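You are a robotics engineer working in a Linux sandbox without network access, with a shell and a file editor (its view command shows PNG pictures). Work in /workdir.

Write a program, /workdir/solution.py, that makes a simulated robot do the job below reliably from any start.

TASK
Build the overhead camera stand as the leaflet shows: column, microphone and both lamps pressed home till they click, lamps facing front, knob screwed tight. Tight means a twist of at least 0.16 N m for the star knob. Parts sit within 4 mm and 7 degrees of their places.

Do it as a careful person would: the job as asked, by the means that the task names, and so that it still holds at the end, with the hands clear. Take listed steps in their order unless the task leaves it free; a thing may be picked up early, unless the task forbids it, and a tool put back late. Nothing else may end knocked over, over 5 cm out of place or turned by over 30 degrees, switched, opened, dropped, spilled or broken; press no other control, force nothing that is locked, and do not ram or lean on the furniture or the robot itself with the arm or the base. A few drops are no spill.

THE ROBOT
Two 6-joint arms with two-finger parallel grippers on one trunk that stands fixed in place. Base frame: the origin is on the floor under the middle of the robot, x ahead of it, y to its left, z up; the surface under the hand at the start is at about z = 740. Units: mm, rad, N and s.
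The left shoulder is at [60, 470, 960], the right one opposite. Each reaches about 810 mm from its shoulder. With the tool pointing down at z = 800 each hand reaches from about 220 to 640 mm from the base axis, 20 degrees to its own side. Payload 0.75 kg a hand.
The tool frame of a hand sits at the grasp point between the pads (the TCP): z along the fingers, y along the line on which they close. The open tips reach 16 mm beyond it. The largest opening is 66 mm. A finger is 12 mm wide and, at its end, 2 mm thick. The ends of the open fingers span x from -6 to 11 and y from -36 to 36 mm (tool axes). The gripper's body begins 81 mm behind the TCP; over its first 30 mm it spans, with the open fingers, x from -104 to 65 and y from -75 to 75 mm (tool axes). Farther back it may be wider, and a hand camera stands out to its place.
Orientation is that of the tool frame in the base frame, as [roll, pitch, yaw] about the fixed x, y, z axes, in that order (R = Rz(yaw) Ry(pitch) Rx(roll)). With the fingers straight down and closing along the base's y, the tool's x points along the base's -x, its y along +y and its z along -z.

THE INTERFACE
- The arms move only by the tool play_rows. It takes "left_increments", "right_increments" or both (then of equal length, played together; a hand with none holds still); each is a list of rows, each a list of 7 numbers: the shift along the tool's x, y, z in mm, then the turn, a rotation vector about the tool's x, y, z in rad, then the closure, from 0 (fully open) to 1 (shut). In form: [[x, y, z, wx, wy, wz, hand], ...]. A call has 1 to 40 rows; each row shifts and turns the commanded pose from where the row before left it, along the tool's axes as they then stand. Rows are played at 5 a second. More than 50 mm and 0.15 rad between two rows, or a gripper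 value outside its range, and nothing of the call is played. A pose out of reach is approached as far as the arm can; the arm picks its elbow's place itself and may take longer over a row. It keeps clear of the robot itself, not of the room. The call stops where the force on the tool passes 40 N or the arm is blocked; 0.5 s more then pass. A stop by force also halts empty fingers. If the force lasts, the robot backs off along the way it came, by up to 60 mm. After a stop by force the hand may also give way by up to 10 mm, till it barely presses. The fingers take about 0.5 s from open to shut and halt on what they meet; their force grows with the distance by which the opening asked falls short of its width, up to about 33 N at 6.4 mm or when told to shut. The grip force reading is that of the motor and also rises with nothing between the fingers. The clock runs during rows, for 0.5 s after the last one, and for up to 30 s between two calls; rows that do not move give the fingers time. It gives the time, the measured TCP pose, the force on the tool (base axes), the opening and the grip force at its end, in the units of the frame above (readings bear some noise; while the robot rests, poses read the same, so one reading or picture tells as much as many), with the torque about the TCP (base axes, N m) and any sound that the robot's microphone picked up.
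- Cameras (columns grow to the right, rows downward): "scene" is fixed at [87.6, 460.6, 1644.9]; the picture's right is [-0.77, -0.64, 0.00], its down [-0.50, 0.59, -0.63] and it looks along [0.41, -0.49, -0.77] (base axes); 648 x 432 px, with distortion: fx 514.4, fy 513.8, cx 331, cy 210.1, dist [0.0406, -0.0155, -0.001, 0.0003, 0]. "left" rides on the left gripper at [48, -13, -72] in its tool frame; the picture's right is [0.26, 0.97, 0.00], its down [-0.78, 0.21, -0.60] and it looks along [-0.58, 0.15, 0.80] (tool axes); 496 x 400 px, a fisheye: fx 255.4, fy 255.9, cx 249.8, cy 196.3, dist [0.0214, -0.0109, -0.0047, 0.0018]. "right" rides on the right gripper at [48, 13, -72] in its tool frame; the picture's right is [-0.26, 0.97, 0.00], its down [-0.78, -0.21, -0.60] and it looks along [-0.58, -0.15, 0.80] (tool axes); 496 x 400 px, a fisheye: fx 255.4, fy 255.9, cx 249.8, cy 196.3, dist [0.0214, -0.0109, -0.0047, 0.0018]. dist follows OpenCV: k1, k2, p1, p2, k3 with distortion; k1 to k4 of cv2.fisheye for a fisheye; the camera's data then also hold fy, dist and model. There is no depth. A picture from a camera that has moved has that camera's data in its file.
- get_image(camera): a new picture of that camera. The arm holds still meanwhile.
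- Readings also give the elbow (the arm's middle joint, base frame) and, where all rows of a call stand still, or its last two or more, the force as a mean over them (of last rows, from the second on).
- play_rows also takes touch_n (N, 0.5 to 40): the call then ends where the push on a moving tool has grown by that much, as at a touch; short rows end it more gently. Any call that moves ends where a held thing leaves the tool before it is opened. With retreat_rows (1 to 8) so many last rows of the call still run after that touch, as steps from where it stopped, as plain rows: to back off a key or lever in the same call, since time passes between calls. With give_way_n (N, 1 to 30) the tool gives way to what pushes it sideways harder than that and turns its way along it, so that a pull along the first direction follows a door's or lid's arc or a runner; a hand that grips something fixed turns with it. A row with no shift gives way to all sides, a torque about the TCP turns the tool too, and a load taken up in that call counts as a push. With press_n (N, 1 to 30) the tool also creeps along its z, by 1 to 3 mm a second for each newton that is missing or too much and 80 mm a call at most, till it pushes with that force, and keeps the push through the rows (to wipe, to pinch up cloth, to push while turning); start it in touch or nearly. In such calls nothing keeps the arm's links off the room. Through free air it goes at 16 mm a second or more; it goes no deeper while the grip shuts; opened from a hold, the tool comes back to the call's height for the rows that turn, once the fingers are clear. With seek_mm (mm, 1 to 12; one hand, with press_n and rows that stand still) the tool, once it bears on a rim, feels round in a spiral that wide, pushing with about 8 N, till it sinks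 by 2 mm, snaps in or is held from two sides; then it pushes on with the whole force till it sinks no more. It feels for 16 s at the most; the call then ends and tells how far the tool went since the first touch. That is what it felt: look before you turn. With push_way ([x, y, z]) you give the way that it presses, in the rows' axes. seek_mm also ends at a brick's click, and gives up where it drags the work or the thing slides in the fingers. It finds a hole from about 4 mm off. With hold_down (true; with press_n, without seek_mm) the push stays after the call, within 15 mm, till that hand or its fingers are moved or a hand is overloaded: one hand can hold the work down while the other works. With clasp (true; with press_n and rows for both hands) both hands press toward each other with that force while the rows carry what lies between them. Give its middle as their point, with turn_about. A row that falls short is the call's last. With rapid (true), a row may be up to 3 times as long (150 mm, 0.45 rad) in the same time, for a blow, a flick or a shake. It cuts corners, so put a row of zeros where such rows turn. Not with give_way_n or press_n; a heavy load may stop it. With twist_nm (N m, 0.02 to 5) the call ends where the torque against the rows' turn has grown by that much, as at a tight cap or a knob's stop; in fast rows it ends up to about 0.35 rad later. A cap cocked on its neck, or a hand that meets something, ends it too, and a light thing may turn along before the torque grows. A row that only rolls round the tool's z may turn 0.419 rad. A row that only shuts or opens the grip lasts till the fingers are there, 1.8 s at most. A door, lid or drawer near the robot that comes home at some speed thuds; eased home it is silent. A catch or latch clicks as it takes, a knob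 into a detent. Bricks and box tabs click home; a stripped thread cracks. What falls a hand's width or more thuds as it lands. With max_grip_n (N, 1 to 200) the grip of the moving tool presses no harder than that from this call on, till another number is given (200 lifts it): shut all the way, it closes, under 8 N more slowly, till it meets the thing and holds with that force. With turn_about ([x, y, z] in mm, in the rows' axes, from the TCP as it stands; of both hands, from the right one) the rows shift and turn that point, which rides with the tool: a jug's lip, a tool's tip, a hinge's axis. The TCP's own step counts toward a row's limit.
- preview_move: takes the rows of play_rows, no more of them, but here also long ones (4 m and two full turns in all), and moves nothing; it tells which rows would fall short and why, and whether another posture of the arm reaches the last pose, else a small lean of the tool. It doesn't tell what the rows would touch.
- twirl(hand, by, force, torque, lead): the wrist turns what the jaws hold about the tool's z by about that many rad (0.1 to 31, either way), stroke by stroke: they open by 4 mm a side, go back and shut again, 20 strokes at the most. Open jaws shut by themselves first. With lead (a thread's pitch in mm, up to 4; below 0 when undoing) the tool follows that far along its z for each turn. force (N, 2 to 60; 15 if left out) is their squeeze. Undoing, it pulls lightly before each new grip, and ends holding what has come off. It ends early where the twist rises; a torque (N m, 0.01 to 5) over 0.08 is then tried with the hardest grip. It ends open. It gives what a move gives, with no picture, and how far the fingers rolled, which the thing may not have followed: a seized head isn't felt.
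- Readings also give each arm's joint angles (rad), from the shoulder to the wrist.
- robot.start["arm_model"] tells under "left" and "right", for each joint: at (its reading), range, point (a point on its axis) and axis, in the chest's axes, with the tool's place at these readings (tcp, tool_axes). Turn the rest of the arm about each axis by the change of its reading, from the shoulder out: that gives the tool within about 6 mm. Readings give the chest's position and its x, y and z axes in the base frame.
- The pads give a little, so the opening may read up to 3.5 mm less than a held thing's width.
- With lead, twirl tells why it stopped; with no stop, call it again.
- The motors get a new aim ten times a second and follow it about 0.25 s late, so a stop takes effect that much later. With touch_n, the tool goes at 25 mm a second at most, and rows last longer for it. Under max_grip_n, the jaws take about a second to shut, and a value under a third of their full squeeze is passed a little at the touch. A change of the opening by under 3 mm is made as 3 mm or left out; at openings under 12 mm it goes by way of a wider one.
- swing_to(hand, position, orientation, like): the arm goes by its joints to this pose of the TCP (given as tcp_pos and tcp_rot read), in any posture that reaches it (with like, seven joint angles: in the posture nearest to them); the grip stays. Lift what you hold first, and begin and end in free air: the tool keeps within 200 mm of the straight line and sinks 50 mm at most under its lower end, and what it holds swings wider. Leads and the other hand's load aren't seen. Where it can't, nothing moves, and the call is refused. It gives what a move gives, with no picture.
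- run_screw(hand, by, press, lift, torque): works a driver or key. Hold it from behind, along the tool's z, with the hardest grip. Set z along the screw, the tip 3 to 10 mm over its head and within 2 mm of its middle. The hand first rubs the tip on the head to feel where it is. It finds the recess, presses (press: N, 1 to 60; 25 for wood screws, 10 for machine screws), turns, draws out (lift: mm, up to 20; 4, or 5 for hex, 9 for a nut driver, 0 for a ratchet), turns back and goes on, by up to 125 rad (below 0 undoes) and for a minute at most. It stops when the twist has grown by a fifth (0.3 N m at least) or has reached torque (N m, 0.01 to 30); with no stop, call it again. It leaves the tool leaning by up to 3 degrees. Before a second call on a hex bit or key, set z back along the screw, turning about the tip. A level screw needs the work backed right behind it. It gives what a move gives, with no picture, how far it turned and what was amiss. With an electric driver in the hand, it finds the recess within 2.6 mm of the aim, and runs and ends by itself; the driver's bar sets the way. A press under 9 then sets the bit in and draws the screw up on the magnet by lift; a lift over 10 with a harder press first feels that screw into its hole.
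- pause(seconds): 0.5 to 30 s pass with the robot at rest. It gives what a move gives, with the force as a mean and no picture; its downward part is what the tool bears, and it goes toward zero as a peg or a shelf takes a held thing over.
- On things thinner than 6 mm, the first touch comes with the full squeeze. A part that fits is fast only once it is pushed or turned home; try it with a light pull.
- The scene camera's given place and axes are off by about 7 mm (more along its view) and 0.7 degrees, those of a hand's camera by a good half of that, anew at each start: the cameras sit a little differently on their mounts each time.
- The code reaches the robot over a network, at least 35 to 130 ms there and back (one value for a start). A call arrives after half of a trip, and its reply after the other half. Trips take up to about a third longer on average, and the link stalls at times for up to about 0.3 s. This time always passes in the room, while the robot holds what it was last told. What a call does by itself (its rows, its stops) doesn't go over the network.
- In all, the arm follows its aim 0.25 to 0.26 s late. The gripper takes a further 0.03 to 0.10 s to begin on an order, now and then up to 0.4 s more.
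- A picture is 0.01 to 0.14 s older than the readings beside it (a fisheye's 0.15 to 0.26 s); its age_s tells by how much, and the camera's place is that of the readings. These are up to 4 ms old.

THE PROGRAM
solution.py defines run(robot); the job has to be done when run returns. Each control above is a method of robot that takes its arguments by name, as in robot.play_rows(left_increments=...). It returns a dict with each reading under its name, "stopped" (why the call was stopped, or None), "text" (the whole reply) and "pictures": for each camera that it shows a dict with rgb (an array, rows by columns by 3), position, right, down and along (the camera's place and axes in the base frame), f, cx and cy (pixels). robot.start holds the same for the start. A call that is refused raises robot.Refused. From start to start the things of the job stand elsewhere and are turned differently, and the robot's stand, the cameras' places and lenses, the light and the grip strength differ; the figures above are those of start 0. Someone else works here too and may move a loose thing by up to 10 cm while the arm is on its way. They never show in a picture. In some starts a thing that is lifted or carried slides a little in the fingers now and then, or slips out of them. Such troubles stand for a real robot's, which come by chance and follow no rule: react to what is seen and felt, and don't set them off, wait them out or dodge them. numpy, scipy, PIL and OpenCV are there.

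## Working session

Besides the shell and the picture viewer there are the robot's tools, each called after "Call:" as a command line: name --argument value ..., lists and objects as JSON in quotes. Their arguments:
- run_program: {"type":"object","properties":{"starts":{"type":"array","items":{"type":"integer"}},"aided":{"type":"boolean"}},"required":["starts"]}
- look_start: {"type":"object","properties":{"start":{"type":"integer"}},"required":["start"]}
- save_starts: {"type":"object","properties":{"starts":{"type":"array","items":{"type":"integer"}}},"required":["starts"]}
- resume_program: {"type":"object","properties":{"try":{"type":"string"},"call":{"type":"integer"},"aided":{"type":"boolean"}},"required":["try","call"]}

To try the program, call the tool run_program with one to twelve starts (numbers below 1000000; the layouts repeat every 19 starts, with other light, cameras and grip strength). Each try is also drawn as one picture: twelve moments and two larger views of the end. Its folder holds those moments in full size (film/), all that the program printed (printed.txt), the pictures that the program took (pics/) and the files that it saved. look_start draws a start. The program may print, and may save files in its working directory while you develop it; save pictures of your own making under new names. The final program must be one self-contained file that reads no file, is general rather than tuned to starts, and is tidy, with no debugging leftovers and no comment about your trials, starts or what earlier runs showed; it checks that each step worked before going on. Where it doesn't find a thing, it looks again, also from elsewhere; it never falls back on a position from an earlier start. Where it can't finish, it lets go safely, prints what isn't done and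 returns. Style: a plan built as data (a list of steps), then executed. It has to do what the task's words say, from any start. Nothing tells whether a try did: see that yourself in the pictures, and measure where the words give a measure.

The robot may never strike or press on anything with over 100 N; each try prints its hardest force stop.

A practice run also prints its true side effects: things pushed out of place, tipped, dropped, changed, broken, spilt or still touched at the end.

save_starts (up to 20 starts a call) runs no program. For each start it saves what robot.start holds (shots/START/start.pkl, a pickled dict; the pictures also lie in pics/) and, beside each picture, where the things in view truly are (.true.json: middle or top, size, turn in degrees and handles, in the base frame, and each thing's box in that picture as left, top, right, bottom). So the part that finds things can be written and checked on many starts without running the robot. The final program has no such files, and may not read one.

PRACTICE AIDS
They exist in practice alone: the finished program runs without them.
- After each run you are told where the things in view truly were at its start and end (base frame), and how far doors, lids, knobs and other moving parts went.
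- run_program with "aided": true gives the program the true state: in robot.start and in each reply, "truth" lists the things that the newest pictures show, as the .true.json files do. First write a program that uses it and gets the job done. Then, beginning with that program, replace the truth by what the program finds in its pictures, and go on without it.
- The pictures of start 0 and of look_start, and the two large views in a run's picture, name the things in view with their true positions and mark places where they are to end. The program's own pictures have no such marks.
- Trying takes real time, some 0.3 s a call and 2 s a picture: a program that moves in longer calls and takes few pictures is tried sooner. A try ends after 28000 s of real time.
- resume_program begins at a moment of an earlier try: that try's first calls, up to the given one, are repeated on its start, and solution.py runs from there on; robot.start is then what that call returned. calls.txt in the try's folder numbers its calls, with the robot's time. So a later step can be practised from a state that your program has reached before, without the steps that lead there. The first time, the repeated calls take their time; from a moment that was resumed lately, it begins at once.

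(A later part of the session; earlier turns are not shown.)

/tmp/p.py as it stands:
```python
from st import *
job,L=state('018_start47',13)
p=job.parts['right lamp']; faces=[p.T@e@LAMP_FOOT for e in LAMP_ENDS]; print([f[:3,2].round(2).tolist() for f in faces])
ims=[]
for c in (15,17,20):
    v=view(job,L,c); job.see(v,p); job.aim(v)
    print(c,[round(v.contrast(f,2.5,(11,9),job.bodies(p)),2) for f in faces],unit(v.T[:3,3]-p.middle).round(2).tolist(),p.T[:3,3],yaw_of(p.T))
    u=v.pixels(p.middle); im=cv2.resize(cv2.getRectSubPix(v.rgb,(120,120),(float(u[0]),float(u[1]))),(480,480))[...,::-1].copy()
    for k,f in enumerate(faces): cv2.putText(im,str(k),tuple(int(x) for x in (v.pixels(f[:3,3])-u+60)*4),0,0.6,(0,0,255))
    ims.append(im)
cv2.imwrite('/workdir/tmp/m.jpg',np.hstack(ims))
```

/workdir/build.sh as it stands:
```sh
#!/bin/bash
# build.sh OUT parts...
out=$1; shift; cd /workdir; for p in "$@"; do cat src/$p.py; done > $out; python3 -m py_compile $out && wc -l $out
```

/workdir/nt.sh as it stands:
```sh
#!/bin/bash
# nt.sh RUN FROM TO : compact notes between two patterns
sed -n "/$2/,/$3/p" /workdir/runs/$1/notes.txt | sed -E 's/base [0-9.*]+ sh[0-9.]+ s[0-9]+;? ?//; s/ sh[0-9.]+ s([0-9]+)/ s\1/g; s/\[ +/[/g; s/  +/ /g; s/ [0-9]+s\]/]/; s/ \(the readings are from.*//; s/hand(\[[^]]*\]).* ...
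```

```bash
cd /workdir; awk '/do_find/{p=1} /do_site/{p=0} p' runs/030_start85/notes.txt | grep -v "< play_rows *$" | cut -c1-150 | tail -22; echo; for s in 81 87; do ./nt.sh 030_start$s 'fit left lamp' 'took' 150 | head -14; done; ./nt.sh 030_start80 'fit right lamp' 'took' 150 | head -14;  ./nt.sh 030_start82 'fit lamp bar' 'fit left' 170 | tail -22
```

```text
[22 48s]   choose left lamp 0.74 [353.  273.6 758. ] t0.2 y-80.9
[22 48s]   choose right lamp 0.83 [367.7 184.6 758.1] t0.3 y-80.7
[22 48s]   choose battery 0.63 [ 498.6 -339.8  744. ] t0.2 y-89.3
[22 48s]   choose knob 0.8 [ 408.2 -269.7  758.1] t0.3 y-89.8
[22 48s]   choose counterweight 0.0 
[22 48s]   choose short spacer 0.64 [530.3 186.2 758.3] t0.3 y-80.4
[22 48s]   choose long spacer 0.66 [519.1 255.2 757.9] t0.5 y-80.2
[22 48s]   choose microphone 0.0 
[22 48s]   choose counterweight 0.73 [ 316.2 -404.7  749.5] t41.4 y8.3
[22 48s]   choose microphone 0.0 
[22 48s] SEARCH microphone
[25 61s] look r 
[27 69s] look r 
[27 69s]   choose microphone 0.76 [ 437.1 -349.5  765.4] t82.5 y-172.3
[29 76s] look r stand 0.83
[31 80s] look r 
[31 80s]   choose microphone 0.48 [ 436.9 -349.4  767.2] t84.0 y-173.4
[31 80s] offsets [-10.5  -0.2  -1.1  29.5  11.5 -36.8] [  8.2  -0.8  -1.4 -20.   14.  -28.6] [-3.5  1.9  8.2] [-4.4  0.   4.6] leaflet [550.1  52. ]
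[31 80s] == new base cpu 16
[33 87s] look r stand 0.78; base 0.78*0.99 s2
[36 92s] look r stand 0.80; base 0.80*0.99 s1
[38 96s] took base right cost 2.5 w39.6 c[ 0 20 36] open55.6 lean 16/16 read w39.9 [441.2 -29.9 740.1] t0.1 y-105.7

[161] == do_fit left lamp cpu 40
[163] look l left lamp NONE
[163] SEARCH left lamp
[165] look l stand 0.64
[167] look l 
[167] choose left lamp 0.72 [447. 235.6 757. ] t1.3 y-89.5
[169] look l 
[171] look l 
[171] choose left lamp 0.56 [445.9 236.8 757.1] t0.8 y-88.5
[173] look l stand 0.59; left lamp 0.93*0.97 s1
[176] look l left lamp 0.85*0.98 s2
[178] look l left lamp 0.79*0.98 s1
[180] look l left lamp 0.97*0.83 s0
[182] look l left lamp 0.81*0.94 s1
[162] == do_fit left lamp cpu 39
[164] look l left lamp NONE
[164] SEARCH left lamp
[166] look l 
[168] look l 
[168] choose left lamp 0.76 [399.3 459.8 755.5] t0.8 y96.9
[170] look l 
[172] look l 
[172] choose left lamp 0.73 [399.7 460.2 756.2] t0.8 y-82.7
[174] look l left lamp 0.85*0.96 s1
[177] look l left lamp 0.84*0.97 s1
[179] look l left lamp 0.76*0.98 s1
[181] look l left lamp 0.99*0.92 s1
[184] look l left lamp 0.77*0.95 s1
[239] == do_fit right lamp cpu 59
[241] look l right lamp 0.90*0.98 s1
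[244] look l right lamp 0.94*0.99 s1
[247] took right lamp left cost 2.4 w36 c[0 0 18] open52 lean 1/0 read w35.0 [401.3 137.6 757.6] t0.6 y-82.3
[136] == do_fit lamp bar cpu 30
[138] look l stand 0.67; lamp bar 0.69*0.87 s1
[141] look l stand 0.72; lamp bar 0.69*0.85 s1
[143] took lamp bar left cost 2.1 w36 c[0 0 7] open52 lean 24/24 read w35.3 [500.6 205.2 765.7] t0.1 y-101.9
[144] do_fit short [2.1 0.1 5.6] F [0.2 -0.1 -3.9]
[145] look l stand 0.79; lamp bar 0.73*0.51 s0 h[4.1 0.1 8.6]
[147] look l stand 0.69; lamp bar 0.76*0.71 s0 miss[-1. -1.4 109.8] t0.8 y-0.3 ERR[-1. -0. 0.8] tt1/0 h[4. 0.1 8.6]; column NONE
[149] look l stand 0.72; lamp bar 0.76*0.68 s0 miss[0.2 -1.5 94.2] t0.5 y-0.2 ERR[-1. 0.7 1.2] tt1/0 h[4. 0. 8.6]; column NONE
[150] work_in short [-1. -0.8 -6.1] F [-1.4 4.7 12.4] miss [-0.7 1. 88.1]
[151] stir short [0. -0.7 6.9] F [-4.4 6.3 0.7] miss [-1.5 0.7 81.2]
[152] sink short [-0.8 0.2 -9. ] F [-3. 7.1 15.2] miss [-1.2 1.4 80.2]
[153] stir short [0. -0.2 0.9] F [-3.5 4.5 5.9] miss [-1.4 1.2 79.3]
[154] stir short [0.3 0.2 2.6] F [-4. 5.7 2.6] miss [-1.4 0.8 76.7]
[155] sink short [-0.4 0.1 -5.7] F [-1. 2.7 4.3] miss [-1.2 1.1 52.5]
[156] stir short [0.8 -0.6 7.8] F [0.3 -1.8 -1.9] miss [-1.9 0.3 44.6]
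[157] sink short [0. 0.8 -3.8] F [1.1 -1.9 1.4] miss [-1. 0.3 18.4]
[158] sink short [-0.2 0.4 -2.4] F [-2.1 5.2 1.3] miss [-0.6 0.5 12.4]
[160] look l stand 0.76; lamp bar 0.74*0.52 s3 miss[0.3 -0.3 9.7] t1.3 y-0.6 ERR[0.6 -0.3 -1.3] tt1/0 h[3.7 0.1 8. ]; column 0.80*0.80 s2
[165] look l stand 0.74; column 0.65*0.91 s1
[165] choose lamp bar 0.56 at[-0.5 -0.1 -0.8] t0.3 y-0.1
[165] == do_fit left lamp cpu 36
```

```bash
cd /workdir; ./build.sh solution.py a_geom b_shape c_arm d_view e_parts f_world g_plan h_job i_job; wc solution.py; python3 -m py_compile solution.py && echo ok; grep -n -i -E "truth|debug|trial|start [0-9]|earlier run|open\(|np\.save|imwrite|pickle|TODO|XXX|DEV" solution.py | head -30; ls
```

```text
2346 solution.py
  2346  14575 115336 solution.py
ok
82:    """Standard deviations of a nudge, from mm and degrees."""
__pycache__
build.sh
dev.sh
exp
mont.py
nt.sh
pics
runs
shots
solution.py
src
start0
tmp
vers
```

Call:
run_program --starts '[91,92,93,94,95,96,97,98,99,100,101,102]' --aided false

```text
start 91: the program ran to its end; ended at 1042 s after 511 calls; force stops 0; side effects: none; picture: runs/031_start91/film.png
truly, at the start (base frame, mm): camera stand base middle [528.0, -15.0, 766.0], turned -97.0 degrees; battery pack middle [550.0, -340.0, 781.0], turned -90.0 degrees; short spacer middle [586.0, 185.0, 769.0], turned -86.0 degrees; lamp bar middle [501.0, 250.0, 779.0], turned -86.0 degrees; long spacer middle [581.0, 255.0, 778.0], turned -86.0 degrees; camera boom middle [471.0, -190.0, 781.0], turned -90.0 degrees; counterweight middle [445.0, -439.0, 752.0], turned -15.0 degrees; small camera middle [390.0, -330.0, 766.0], turned -90.0 degrees; square column middle [577.0, 325.0, 824.0], turned -86.0 degrees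; little lamp middle [418.0, 290.0, 776.0], turned -86.0 degrees; little lamp middle [424.0, 200.0, 776.0], turned -86.0 degrees; star knob middle [460.0, -270.0, 771.0], turned -90.0 degrees; microphone middle [470.0, -345.0, 781.0], turned -90.0 degrees; boom parts board middle [465.0, -270.0, 753.0], turned -90.0 degrees; column parts board middle [496.0, 250.0, 753.0], turned -86.0 degrees
truly, at the end (base frame, mm): camera stand base middle [344.0, -35.0, 766.0], turned -92.0 degrees; battery pack middle [297.0, -82.0, 795.0], turned -91.0 degrees; short spacer middle [365.0, -36.0, 803.0], turned 178.0 degrees; lamp bar middle [364.0, -36.0, 827.0], turned -92.0 degrees; long spacer middle [365.0, -36.0, 860.0], turned 178.0 degrees; camera boom middle [335.0, -35.0, 895.0], turned -92.0 degrees; counterweight middle [424.0, -38.0, 905.0], turned 6.0 degrees; small camera middle [253.0, -33.0, 892.0], turned -92.0 degrees; square column middle [364.0, -36.0, 838.0], turned 178.0 degrees; little lamp middle [367.0, 42.0, 844.0], turned -92.0 degrees; little lamp middle [361.0, -114.0, 844.0], turned -92.0 degrees; star knob middle [364.0, -36.0, 920.0], turned -41.0 degrees; microphone middle [309.0, -34.0, 914.0], turned -54.0 degrees; boom parts board middle [465.0, -270.0, 753.0], turned -90.0 degrees; column parts board middle [496.0, 250.0, 753.0], turned -86.0 degrees; blue drape middle [664.0, 564.0, 758.0], its own corners [[631.0, 577.0, 741.0], [566.0, 503.0, 759.0], [724.0, 552.0, 741.0], [684.0, 647.0, 741.0]], 28% lying open
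All is done.

start 92: the program ran to its end; ended at 1030 s after 496 calls; force stops 0; side effects: none; picture: runs/031_start92/film.png
truly, at the start (base frame, mm): camera stand base middle [493.0, -111.0, 766.0], turned -97.0 degrees; battery pack middle [307.0, -413.0, 777.0], turned -40.0 degrees; short spacer middle [576.0, 102.0, 769.0], turned -91.0 degrees; lamp bar middle [497.0, 173.0, 779.0], turned -91.0 degrees; long spacer middle [577.0, 172.0, 778.0], turned -91.0 degrees; camera boom middle [471.0, -290.0, 781.0], turned -90.0 degrees; counterweight middle [518.0, -377.0, 770.0], turned -122.0 degrees; small camera middle [390.0, -430.0, 766.0], turned -90.0 degrees; square column middle [578.0, 242.0, 824.0], turned -91.0 degrees; little lamp middle [418.0, 219.0, 776.0], turned -91.0 degrees; little lamp middle [417.0, 129.0, 776.0], turned -91.0 degrees; star knob middle [460.0, -370.0, 771.0], turned -90.0 degrees; microphone middle [462.0, -436.0, 768.0], turned 149.0 degrees; column parts board middle [492.0, 173.0, 753.0], turned -91.0 degrees; boom parts board middle [465.0, -370.0, 753.0], turned -90.0 degrees
truly, at the end (base frame, mm): camera stand base middle [349.0, -59.0, 766.0], turned -90.0 degrees; battery pack middle [305.0, -107.0, 795.0], turned 90.0 degrees; short spacer middle [369.0, -59.0, 803.0], turned -180.0 degrees; lamp bar middle [369.0, -59.0, 827.0], turned -90.0 degrees; long spacer middle [369.0, -60.0, 860.0], turned 180.0 degrees; camera boom middle [340.0, -59.0, 895.0], turned -90.0 degrees; counterweight middle [429.0, -59.0, 904.0], turned -108.0 degrees; small camera middle [258.0, -58.0, 893.0], turned -90.0 degrees; square column middle [369.0, -59.0, 838.0], turned 180.0 degrees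; little lamp middle [369.0, 19.0, 844.0], turned -90.0 degrees; little lamp middle [369.0, -137.0, 844.0], turned -90.0 degrees; star knob middle [369.0, -59.0, 920.0], turned -41.0 degrees; microphone middle [314.0, -59.0, 914.0], turned 171.0 degrees; boom parts board middle [465.0, -370.0, 753.0], turned -90.0 degrees; blue drape middle [665.0, 463.0, 758.0], its own corners [[631.0, 476.0, 741.0], [566.0, 403.0, 759.0], [724.0, 451.0, 741.0], [685.0, 547.0, 741.0]], 28% lying open
All is done.

start 93: the program ran to its end; ended at 971 s after 483 calls; force stops 0; side effects: none; picture: runs/031_start93/film.png
truly, at the start (base frame, mm): camera stand base middle [449.0, 20.0, 766.0], turned -81.0 degrees; battery pack middle [500.0, -290.0, 781.0], turned -90.0 degrees; short spacer middle [517.0, 248.0, 769.0], turned -85.0 degrees; lamp bar middle [431.0, 310.0, 779.0], turned -85.0 degrees; long spacer middle [511.0, 317.0, 778.0], turned -85.0 degrees; camera boom middle [421.0, -140.0, 781.0], turned -90.0 degrees; counterweight middle [500.0, -220.0, 770.0], turned -90.0 degrees; small camera middle [340.0, -280.0, 766.0], turned -90.0 degrees; square column middle [504.0, 387.0, 824.0], turned -85.0 degrees; little lamp middle [347.0, 347.0, 776.0], turned -85.0 degrees; little lamp middle [355.0, 258.0, 776.0], turned -85.0 degrees; star knob middle [429.0, -230.0, 771.0], turned 171.0 degrees; microphone middle [401.0, -285.0, 768.0], turned -27.0 degrees; boom parts board middle [415.0, -220.0, 753.0], turned -90.0 degrees; column parts board middle [426.0, 309.0, 753.0], turned -85.0 degrees; leaflet middle [737.0, -194.0, 873.0], turned -73.0 degrees
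truly, at the end (base frame, mm): camera stand base middle [350.0, 33.0, 766.0], turned -81.0 degrees; battery pack middle [313.0, -21.0, 795.0], turned -82.0 degrees; short spacer middle [370.0, 37.0, 803.0], turned -172.0 degrees; lamp bar middle [370.0, 37.0, 827.0], turned -82.0 degrees; long spacer middle [370.0, 36.0, 860.0], turned -172.0 degrees; camera boom middle [341.0, 32.0, 895.0], turned -82.0 degrees; counterweight middle [429.0, 44.0, 905.0], turned -52.0 degrees; small camera middle [258.0, 20.0, 892.0], turned -82.0 degrees; little lamp middle [358.0, 114.0, 844.0], turned -82.0 degrees; little lamp middle [381.0, -41.0, 844.0], turned -81.0 degrees; star knob middle [369.0, 36.0, 920.0], turned -176.0 degrees; microphone middle [315.0, 28.0, 914.0], turned -94.0 degrees; column parts board middle [426.0, 310.0, 753.0], turned -85.0 degrees; boom parts board middle [415.0, -220.0, 753.0], turned -90.0 degrees
All is done.

start 94: the program ran to its end; ended at 1045 s after 505 calls; force stops 0; side effects: none; picture: runs/031_start94/film.png
truly, at the start (base frame, mm): camera stand base middle [524.0, 15.0, 766.0], turned -94.0 degrees; battery pack middle [394.0, -402.0, 751.0], turned -178.0 degrees; short spacer middle [625.0, 398.0, 751.0], turned 123.0 degrees; lamp bar middle [470.0, 280.0, 779.0], turned -90.0 degrees; long spacer middle [550.0, 280.0, 778.0], turned -90.0 degrees; camera boom middle [471.0, -140.0, 781.0], turned -90.0 degrees; counterweight middle [521.0, -308.0, 770.0], turned 122.0 degrees; small camera middle [390.0, -280.0, 766.0], turned -90.0 degrees; square column middle [550.0, 350.0, 824.0], turned -90.0 degrees; little lamp middle [390.0, 325.0, 776.0], turned -90.0 degrees; little lamp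 middle [390.0, 235.0, 776.0], turned -90.0 degrees; star knob middle [460.0, -220.0, 771.0], turned -90.0 degrees; microphone middle [470.0, -295.0, 781.0], turned -90.0 degrees; boom parts board middle [465.0, -220.0, 753.0], turned -90.0 degrees; column parts board middle [465.0, 280.0, 753.0], turned -90.0 degrees; leaflet middle [742.0, -184.0, 873.0], turned -92.0 degrees
truly, at the end (base frame, mm): camera stand base middle [344.0, 38.0, 766.0], turned -95.0 degrees; battery pack middle [296.0, -7.0, 795.0], turned 85.0 degrees; short spacer middle [364.0, 37.0, 803.0], turned 86.0 degrees; lamp bar middle [364.0, 37.0, 827.0], turned -95.0 degrees; long spacer middle [363.0, 37.0, 860.0], turned -95.0 degrees; camera boom middle [335.0, 39.0, 895.0], turned -95.0 degrees; counterweight middle [424.0, 31.0, 904.0], turned 153.0 degrees; small camera middle [252.0, 47.0, 893.0], turned -95.0 degrees; little lamp middle [370.0, 115.0, 844.0], turned -94.0 degrees; little lamp middle [358.0, -41.0, 844.0], turned -94.0 degrees; star knob middle [364.0, 36.0, 920.0], turned -73.0 degrees; microphone middle [309.0, 41.0, 915.0], turned -54.0 degrees; column parts board middle [465.0, 280.0, 753.0], turned -90.0 degrees; boom parts board middle [465.0, -220.0, 753.0], turned -90.0 degrees
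All is done.

start 95: the program ran to its end; ended at 1143 s after 515 calls; force stops 0; side effects: none; picture: runs/031_start95/film.png
truly, at the start (base frame, mm): camera stand base middle [531.0, -23.0, 766.0], turned -69.0 degrees; battery pack middle [289.0, -289.0, 777.0], turned 160.0 degrees; short spacer middle [587.0, 181.0, 769.0], turned -86.0 degrees; lamp bar middle [502.0, 245.0, 779.0], turned -86.0 degrees; long spacer middle [582.0, 250.0, 778.0], turned -86.0 degrees; camera boom middle [471.0, -190.0, 781.0], turned -90.0 degrees; counterweight middle [569.0, -343.0, 770.0], turned 90.0 degrees; small camera middle [390.0, -330.0, 766.0], turned -90.0 degrees; square column middle [577.0, 320.0, 824.0], turned -86.0 degrees; little lamp middle [419.0, 284.0, 776.0], turned -86.0 degrees; little lamp middle [426.0, 194.0, 776.0], turned -86.0 degrees; star knob middle [460.0, -270.0, 771.0], turned -90.0 degrees; microphone middle [470.0, -345.0, 781.0], turned -90.0 degrees; boom parts board middle [465.0, -270.0, 753.0], turned -90.0 degrees; blue drape middle [665.0, 563.0, 758.0], its own corners [[631.0, 576.0, 741.0], [566.0, 503.0, 759.0], [724.0, 551.0, 741.0], [685.0, 647.0, 741.0]], 28% lying open
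truly, at the end (base frame, mm): camera stand base middle [335.0, -39.0, 766.0], turned -91.0 degrees; battery pack middle [290.0, -86.0, 795.0], turned -91.0 degrees; short spacer middle [355.0, -39.0, 803.0], turned 179.0 degrees; lamp bar middle [355.0, -39.0, 827.0], turned -91.0 degrees; long spacer middle [355.0, -39.0, 860.0], turned -91.0 degrees; camera boom middle [326.0, -39.0, 895.0], turned -91.0 degrees; counterweight middle [415.0, -40.0, 905.0], turned 127.0 degrees; small camera middle [243.0, -37.0, 892.0], turned -91.0 degrees; square column middle [355.0, -39.0, 838.0], turned 179.0 degrees; little lamp middle [356.0, 39.0, 844.0], turned -91.0 degrees; little lamp middle [354.0, -117.0, 844.0], turned -91.0 degrees; star knob middle [355.0, -39.0, 920.0], turned -68.0 degrees; microphone middle [300.0, -39.0, 914.0], turned -41.0 degrees; boom parts board middle [465.0, -270.0, 753.0], turned -90.0 degrees; column parts board middle [497.0, 244.0, 753.0], turned -86.0 degrees; blue drape middle [665.0, 563.0, 758.0], its own corners [[631.0, 576.0, 741.0], [566.0, 503.0, 759.0], [724.0, 551.0, 741.0], [685.0, 647.0, 741.0]], 28% lying open
Trouble: the counterweight slipped out
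All is done.

start 96: the program ran to its end; ended at 1020 s after 483 calls; force stops 0; side effects: none; picture: runs/031_start96/film.png
truly, at the start (base frame, mm): camera stand base middle [544.0, -27.0, 766.0], turned -80.0 degrees; battery pack middle [610.0, -341.0, 781.0], turned -91.0 degrees; short spacer middle [639.0, 212.0, 769.0], turned -84.0 degrees; lamp bar middle [552.0, 274.0, 779.0], turned -84.0 degrees; long spacer middle [632.0, 282.0, 778.0], turned -84.0 degrees; camera boom middle [533.0, -190.0, 781.0], turned -91.0 degrees; counterweight middle [359.0, -348.0, 752.0], turned -3.0 degrees; small camera middle [450.0, -328.0, 766.0], turned -91.0 degrees; square column middle [625.0, 351.0, 824.0], turned -84.0 degrees; little lamp middle [468.0, 310.0, 776.0], turned -84.0 degrees; little lamp middle [477.0, 221.0, 776.0], turned -84.0 degrees; star knob middle [521.0, -270.0, 771.0], turned -91.0 degrees; microphone middle [530.0, -345.0, 781.0], turned -91.0 degrees; boom parts board middle [526.0, -270.0, 753.0], turned -91.0 degrees
truly, at the end (base frame, mm): camera stand base middle [394.0, -50.0, 766.0], turned -90.0 degrees; battery pack middle [349.0, -98.0, 795.0], turned -91.0 degrees; short spacer middle [414.0, -50.0, 803.0], turned -180.0 degrees; lamp bar middle [413.0, -50.0, 827.0], turned -90.0 degrees; long spacer middle [414.0, -50.0, 860.0], turned -180.0 degrees; camera boom middle [385.0, -50.0, 895.0], turned -90.0 degrees; counterweight middle [473.0, -49.0, 904.0], turned 58.0 degrees; small camera middle [302.0, -49.0, 893.0], turned -90.0 degrees; square column middle [414.0, -50.0, 838.0], turned -180.0 degrees; little lamp middle [413.0, 28.0, 844.0], turned -90.0 degrees; little lamp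 middle [414.0, -128.0, 844.0], turned -89.0 degrees; star knob middle [414.0, -50.0, 920.0], turned -53.0 degrees; microphone middle [359.0, -50.0, 914.0], turned -45.0 degrees; boom parts board middle [526.0, -270.0, 753.0], turned -91.0 degrees; column parts board middle [547.0, 273.0, 753.0], turned -84.0 degrees
All is done.

start 97: the program ran to its end; ended at 974 s after 456 calls; force stops 0; side effects: none; picture: runs/031_start97/film.png
truly, at the start (base frame, mm): camera stand base middle [441.0, -59.0, 766.0], turned -91.0 degrees; battery pack middle [380.0, -487.0, 777.0], turned 172.0 degrees; short spacer middle [549.0, 130.0, 769.0], turned -80.0 degrees; lamp bar middle [458.0, 185.0, 779.0], turned -80.0 degrees; long spacer middle [537.0, 199.0, 778.0], turned -80.0 degrees; camera boom middle [421.0, -240.0, 781.0], turned -90.0 degrees; counterweight middle [520.0, -481.0, 752.0], turned -69.0 degrees; small camera middle [340.0, -380.0, 766.0], turned -90.0 degrees; square column middle [525.0, 268.0, 824.0], turned -80.0 degrees; little lamp middle [371.0, 216.0, 776.0], turned -80.0 degrees; little lamp middle [387.0, 127.0, 776.0], turned -80.0 degrees; star knob middle [410.0, -320.0, 771.0], turned -90.0 degrees; microphone middle [420.0, -395.0, 781.0], turned -90.0 degrees; column parts board middle [453.0, 184.0, 753.0], turned -80.0 degrees; boom parts board middle [415.0, -320.0, 753.0], turned -90.0 degrees; leaflet middle [735.0, -357.0, 873.0], turned -78.0 degrees
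truly, at the end (base frame, mm): camera stand base middle [364.0, -66.0, 766.0], turned -91.0 degrees; battery pack middle [318.0, -113.0, 795.0], turned -91.0 degrees; short spacer middle [384.0, -66.0, 803.0], turned -91.0 degrees; lamp bar middle [384.0, -67.0, 827.0], turned -91.0 degrees; long spacer middle [384.0, -67.0, 860.0], turned -91.0 degrees; camera boom middle [355.0, -66.0, 895.0], turned -91.0 degrees; counterweight middle [443.0, -68.0, 905.0], turned -81.0 degrees; small camera middle [272.0, -64.0, 892.0], turned -91.0 degrees; square column middle [384.0, -67.0, 838.0], turned -91.0 degrees; little lamp middle [385.0, 11.0, 844.0], turned -90.0 degrees; little lamp middle [383.0, -145.0, 844.0], turned -91.0 degrees; star knob middle [384.0, -67.0, 920.0], turned -39.0 degrees; microphone middle [329.0, -66.0, 914.0], turned -48.0 degrees; boom parts board middle [415.0, -320.0, 753.0], turned -90.0 degrees; blue drape middle [615.0, 513.0, 758.0], its own corners [[581.0, 526.0, 741.0], [516.0, 453.0, 759.0], [674.0, 501.0, 741.0], [635.0, 597.0, 741.0]], 28% lying open; column parts board middle [453.0, 184.0, 753.0], turned -80.0 degrees
All is done.

start 98: the program ran to its end; ended at 919 s after 459 calls; force stops 0; side effects: none; picture: runs/031_start98/film.png
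truly, at the start (base frame, mm): camera stand base middle [503.0, 17.0, 766.0], turned -90.0 degrees; battery pack middle [528.0, -388.0, 777.0], turned 151.0 degrees; short spacer middle [550.0, 210.0, 769.0], turned -90.0 degrees; lamp bar middle [470.0, 280.0, 779.0], turned -90.0 degrees; long spacer middle [623.0, 417.0, 760.0], turned -61.0 degrees; camera boom middle [471.0, -140.0, 781.0], turned -90.0 degrees; counterweight middle [528.0, -293.0, 770.0], turned -63.0 degrees; small camera middle [390.0, -280.0, 766.0], turned -90.0 degrees; square column middle [550.0, 350.0, 824.0], turned -90.0 degrees; little lamp middle [390.0, 325.0, 776.0], turned -90.0 degrees; little lamp middle [390.0, 235.0, 776.0], turned -90.0 degrees; star knob middle [460.0, -220.0, 771.0], turned -90.0 degrees; microphone middle [470.0, -295.0, 781.0], turned -90.0 degrees; boom parts board middle [465.0, -220.0, 753.0], turned -90.0 degrees; column parts board middle [465.0, 280.0, 753.0], turned -90.0 degrees; leaflet middle [805.0, -223.0, 873.0], turned -70.0 degrees
truly, at the end (base frame, mm): camera stand base middle [340.0, 26.0, 766.0], turned -92.0 degrees; battery pack middle [293.0, -21.0, 795.0], turned -92.0 degrees; lamp bar middle [360.0, 26.0, 827.0], turned -92.0 degrees; camera boom middle [331.0, 26.0, 895.0], turned -92.0 degrees; counterweight middle [420.0, 24.0, 904.0], turned -40.0 degrees; small camera middle [249.0, 29.0, 892.0], turned -91.0 degrees; little lamp middle [362.0, 104.0, 844.0], turned -91.0 degrees; little lamp middle [358.0, -52.0, 844.0], turned -92.0 degrees; star knob middle [360.0, 26.0, 920.0], turned -72.0 degrees; column parts board middle [465.0, 280.0, 753.0], turned -90.0 degrees; boom parts board middle [465.0, -220.0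, 753.0], turned -90.0 degrees; blue drape middle [665.0, 613.0, 758.0], its own corners [[631.0, 626.0, 741.0], [566.0, 553.0, 759.0], [724.0, 601.0, 741.0], [685.0, 697.0, 741.0]], 28% lying open
All is done.

start 99: the program ran to its end; ended at 1083 s after 513 calls; force stops 0; side effects: none; picture: runs/031_start99/film.png
truly, at the start (base frame, mm): camera stand base middle [510.0, -80.0, 766.0], turned -83.0 degrees; battery pack middle [550.0, -390.0, 781.0], turned -90.0 degrees; short spacer middle [568.0, 126.0, 769.0], turned -83.0 degrees; lamp bar middle [481.0, 187.0, 779.0], turned -83.0 degrees; long spacer middle [560.0, 196.0, 778.0], turned -83.0 degrees; camera boom middle [471.0, -240.0, 781.0], turned -90.0 degrees; counterweight middle [515.0, -463.0, 760.0], turned 107.0 degrees; small camera middle [390.0, -380.0, 766.0], turned -90.0 degrees; square column middle [552.0, 265.0, 824.0], turned -83.0 degrees; little lamp middle [396.0, 222.0, 776.0], turned -83.0 degrees; little lamp middle [406.0, 133.0, 776.0], turned -83.0 degrees; star knob middle [460.0, -320.0, 771.0], turned -90.0 degrees; microphone middle [451.0, -364.0, 768.0], turned 173.0 degrees; boom parts board middle [465.0, -320.0, 753.0], turned -90.0 degrees; column parts board middle [476.0, 186.0, 753.0], turned -83.0 degrees
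truly, at the end (base frame, mm): camera stand base middle [351.0, -58.0, 766.0], turned -91.0 degrees; battery pack middle [304.0, -104.0, 795.0], turned -91.0 degrees; short spacer middle [371.0, -58.0, 803.0], turned -91.0 degrees; lamp bar middle [371.0, -58.0, 827.0], turned -91.0 degrees; long spacer middle [371.0, -58.0, 860.0], turned 179.0 degrees; camera boom middle [342.0, -58.0, 895.0], turned -91.0 degrees; counterweight middle [430.0, -60.0, 905.0], turned -146.0 degrees; small camera middle [258.0, -56.0, 892.0], turned -91.0 degrees; square column middle [371.0, -58.0, 838.0], turned 179.0 degrees; little lamp middle [372.0, 20.0, 844.0], turned -91.0 degrees; little lamp middle [369.0, -136.0, 844.0], turned -91.0 degrees; star knob middle [371.0, -58.0, 920.0], turned -57.0 degrees; microphone middle [315.0, -57.0, 914.0], turned 178.0 degrees; boom parts board middle [465.0, -320.0, 753.0], turned -90.0 degrees; blue drape middle [664.0, 514.0, 758.0], its own corners [[631.0, 527.0, 741.0], [566.0, 453.0, 759.0], [724.0, 502.0, 741.0], [684.0, 597.0, 741.0]], 28% lying open; column parts board middle [476.0, 186.0, 753.0], turned -83.0 degrees
All is done.

start 100: the program ran to its end; ended at 978 s after 472 calls; force stops 0; side effects: none; picture: runs/031_start100/film.png
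truly, at the start (base frame, mm): camera stand base middle [479.0, -48.0, 766.0], turned -92.0 degrees; battery pack middle [513.0, -431.0, 777.0], turned 66.0 degrees; short spacer middle [548.0, 164.0, 769.0], turned -91.0 degrees; lamp bar middle [469.0, 235.0, 779.0], turned -91.0 degrees; long spacer middle [549.0, 234.0, 778.0], turned -91.0 degrees; camera boom middle [421.0, -190.0, 781.0], turned -90.0 degrees; counterweight middle [507.0, -317.0, 770.0], turned -178.0 degrees; small camera middle [340.0, -330.0, 766.0], turned -90.0 degrees; square column middle [549.0, 304.0, 824.0], turned -91.0 degrees; little lamp middle [389.0, 281.0, 776.0], turned -91.0 degrees; little lamp middle [388.0, 191.0, 776.0], turned -91.0 degrees; star knob middle [410.0, -270.0, 771.0], turned -90.0 degrees; microphone middle [436.0, -331.0, 768.0], turned -73.0 degrees; column parts board middle [464.0, 235.0, 753.0], turned -91.0 degrees; boom parts board middle [415.0, -270.0, 753.0], turned -90.0 degrees
truly, at the end (base frame, mm): camera stand base middle [333.0, -35.0, 766.0], turned -94.0 degrees; battery pack middle [285.0, -80.0, 795.0], turned 88.0 degrees; lamp bar middle [353.0, -36.0, 827.0], turned -94.0 degrees; long spacer middle [353.0, -36.0, 860.0], turned 177.0 degrees; camera boom middle [324.0, -34.0, 895.0], turned -93.0 degrees; counterweight middle [412.0, -40.0, 905.0], turned -153.0 degrees; small camera middle [241.0, -30.0, 892.0], turned -93.0 degrees; square column middle [353.0, -36.0, 838.0], turned 176.0 degrees; little lamp middle [358.0, 42.0, 844.0], turned -94.0 degrees; little lamp middle [348.0, -114.0, 844.0], turned -95.0 degrees; star knob middle [353.0, -36.0, 920.0], turned -72.0 degrees; microphone middle [298.0, -33.0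, 914.0], turned -159.0 degrees; boom parts board middle [414.0, -270.0, 753.0], turned -90.0 degrees; blue drape middle [614.0, 564.0, 758.0], its own corners [[581.0, 577.0, 741.0], [516.0, 503.0, 759.0], [674.0, 552.0, 741.0], [634.0, 647.0, 741.0]], 28% lying open; column parts board middle [464.0, 235.0, 753.0], turned -91.0 degrees
All is done.

start 101: the program ran to its end; ended at 1121 s after 501 calls; force stops 0; side effects: none; picture: runs/031_start101/film.png
truly, at the start (base frame, mm): camera stand base middle [523.0, -67.0, 766.0], turned -95.0 degrees; battery pack middle [481.0, -488.0, 777.0], turned -2.0 degrees; short spacer middle [563.0, 121.0, 769.0], turned -102.0 degrees; lamp bar middle [498.0, 206.0, 779.0], turned -102.0 degrees; long spacer middle [577.0, 190.0, 778.0], turned -102.0 degrees; camera boom middle [471.0, -240.0, 781.0], turned -90.0 degrees; counterweight middle [564.0, -473.0, 752.0], turned 131.0 degrees; small camera middle [390.0, -380.0, 766.0], turned -90.0 degrees; square column middle [591.0, 258.0, 824.0], turned -102.0 degrees; little lamp middle [429.0, 266.0, 776.0], turned -102.0 degrees; little lamp middle [411.0, 178.0, 776.0], turned -102.0 degrees; star knob middle [460.0, -320.0, 771.0], turned -90.0 degrees; microphone middle [483.0, -387.0, 768.0], turned 115.0 degrees; column parts board middle [493.0, 207.0, 753.0], turned -102.0 degrees; boom parts board middle [465.0, -320.0, 753.0], turned -90.0 degrees
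truly, at the end (base frame, mm): camera stand base middle [341.0, -39.0, 766.0], turned -87.0 degrees; battery pack middle [298.0, -89.0, 795.0], turned 93.0 degrees; short spacer middle [361.0, -38.0, 803.0], turned -178.0 degrees; lamp bar middle [361.0, -38.0, 827.0], turned -88.0 degrees; long spacer middle [361.0, -38.0, 860.0], turned -178.0 degrees; camera boom middle [331.0, -39.0, 895.0], turned -88.0 degrees; counterweight middle [420.0, -36.0, 904.0], turned -123.0 degrees; small camera middle [248.0, -44.0, 893.0], turned -88.0 degrees; square column middle [361.0, -38.0, 838.0], turned -178.0 degrees; little lamp middle [358.0, 40.0, 844.0], turned -87.0 degrees; little lamp middle [363.0, -116.0, 844.0], turned -89.0 degrees; star knob middle [361.0, -38.0, 920.0], turned -68.0 degrees; microphone middle [305.0, -41.0, 914.0], turned -76.0 degrees; boom parts board middle [463.0, -321.0, 753.0], turned -90.0 degrees; blue drape middle [665.0, 513.0, 758.0], its own corners [[631.0, 526.0, 741.0], [566.0, 453.0, 759.0], [724.0, 501.0, 741.0], [685.0, 597.0, 741.0]], 28% lying open; column parts board middle [493.0, 207.0, 753.0], turned -102.0 degrees
All is done.

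start 102: the program ran to its end; ended at 989 s after 460 calls; force stops 0; side effects: none; picture: runs/031_start102/film.png
truly, at the start (base frame, mm): camera stand base middle [470.0, -139.0, 766.0], turned -83.0 degrees; battery pack middle [500.0, -440.0, 781.0], turned -90.0 degrees; short spacer middle [536.0, 65.0, 769.0], turned -93.0 degrees; lamp bar middle [460.0, 139.0, 779.0], turned -93.0 degrees; long spacer middle [540.0, 135.0, 778.0], turned -93.0 degrees; camera boom middle [421.0, -290.0, 781.0], turned -90.0 degrees; counterweight middle [484.0, -528.0, 757.0], turned 159.0 degrees; small camera middle [340.0, -430.0, 766.0], turned -90.0 degrees; square column middle [543.0, 205.0, 824.0], turned -93.0 degrees; little lamp middle [382.0, 187.0, 776.0], turned -93.0 degrees; little lamp middle [378.0, 97.0, 776.0], turned -93.0 degrees; star knob middle [410.0, -370.0, 771.0], turned -90.0 degrees; microphone middle [419.0, -417.0, 768.0], turned -27.0 degrees; boom parts board middle [415.0, -370.0, 753.0], turned -90.0 degrees; column parts board middle [455.0, 139.0, 753.0], turned -93.0 degrees; leaflet middle [736.0, -398.0, 873.0], turned -70.0 degrees
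truly, at the end (base frame, mm): camera stand base middle [302.0, -101.0, 766.0], turned -88.0 degrees; battery pack middle [259.0, -150.0, 795.0], turned -87.0 degrees; short spacer middle [322.0, -99.0, 803.0], turned -178.0 degrees; lamp bar middle [322.0, -99.0, 827.0], turned -88.0 degrees; long spacer middle [322.0, -100.0, 860.0], turned -178.0 degrees; camera boom middle [292.0, -102.0, 895.0], turned -87.0 degrees; counterweight middle [381.0, -98.0, 904.0], turned -4.0 degrees; small camera middle [210.0, -106.0, 893.0], turned -87.0 degrees; square column middle [322.0, -100.0, 838.0], turned -178.0 degrees; little lamp middle [319.0, -22.0, 844.0], turned -89.0 degrees; little lamp middle [325.0, -177.0, 844.0], turned -87.0 degrees; star knob middle [322.0, -100.0, 920.0], turned -69.0 degrees; microphone middle [266.0, -103.0, 914.0], turned 140.0 degrees; boom parts board middle [415.0, -370.0, 753.0], turned -90.0 degrees
All is done.
```

View /workdir/runs/031_start98/film.png

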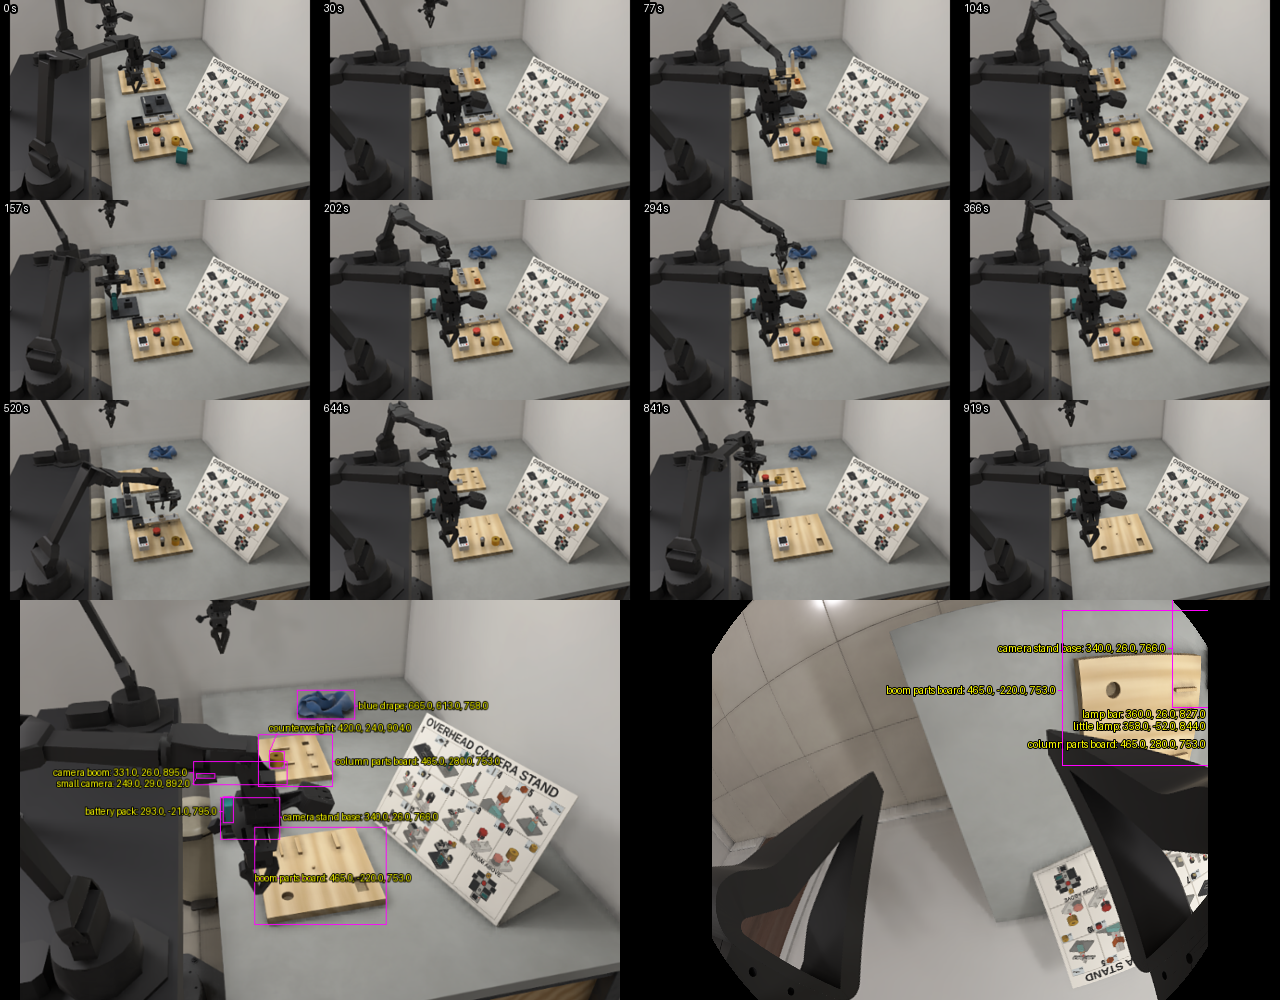

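```bash
cd /workdir; cp solution.py vers/final_031.py; ls runs/031_start98; ls runs/031_start98/film; ls runs/031_start98/pics | wc -l; ls runs/031_start98/pics | tail -8; tail -30 runs/031_start98/calls.txt | cut -c1-220
```

```text
calls.txt
film
film.png
pics
printed.txt
solution.py
00_0s.png
01_30s.png
02_77s.png
03_104s.png
04_157s.png
05_202s.png
06_294s.png
07_366s.png
08_520s.png
09_644s.png
10_841s.png
11_919s.png
242
497_right.json
497_right.png
499_right.json
499_right.png
502_right.json
502_right.png
507_right.json
507_right.png
430 859.7 s play_rows
431 860.9 s play_rows
432 862.1 s play_rows
433 865.0 s play_rows
434 867.0 s play_rows
435 869.0 s play_rows
436 869.1 s get_image
437 877.0 s play_rows
438 877.2 s get_image
439 879.2 s play_rows
440 880.8 s play_rows
441 880.9 s get_image
442 883.4 s play_rows
443 884.8 s play_rows
444 887.0 s play_rows
445 887.1 s get_image
446 897.0 s play_rows
447 897.1 s get_image
448 899.5 s play_rows
449 899.6 s get_image
450 902.3 s play_rows
451 903.3 s play_rows
452 903.4 s get_image
453 904.9 s play_rows
454 906.2 s play_rows
455 908.4 s play_rows
456 909.8 s play_rows
457 910.0 s get_image
458 911.7 s play_rows
459 918.9 s play_rows
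```

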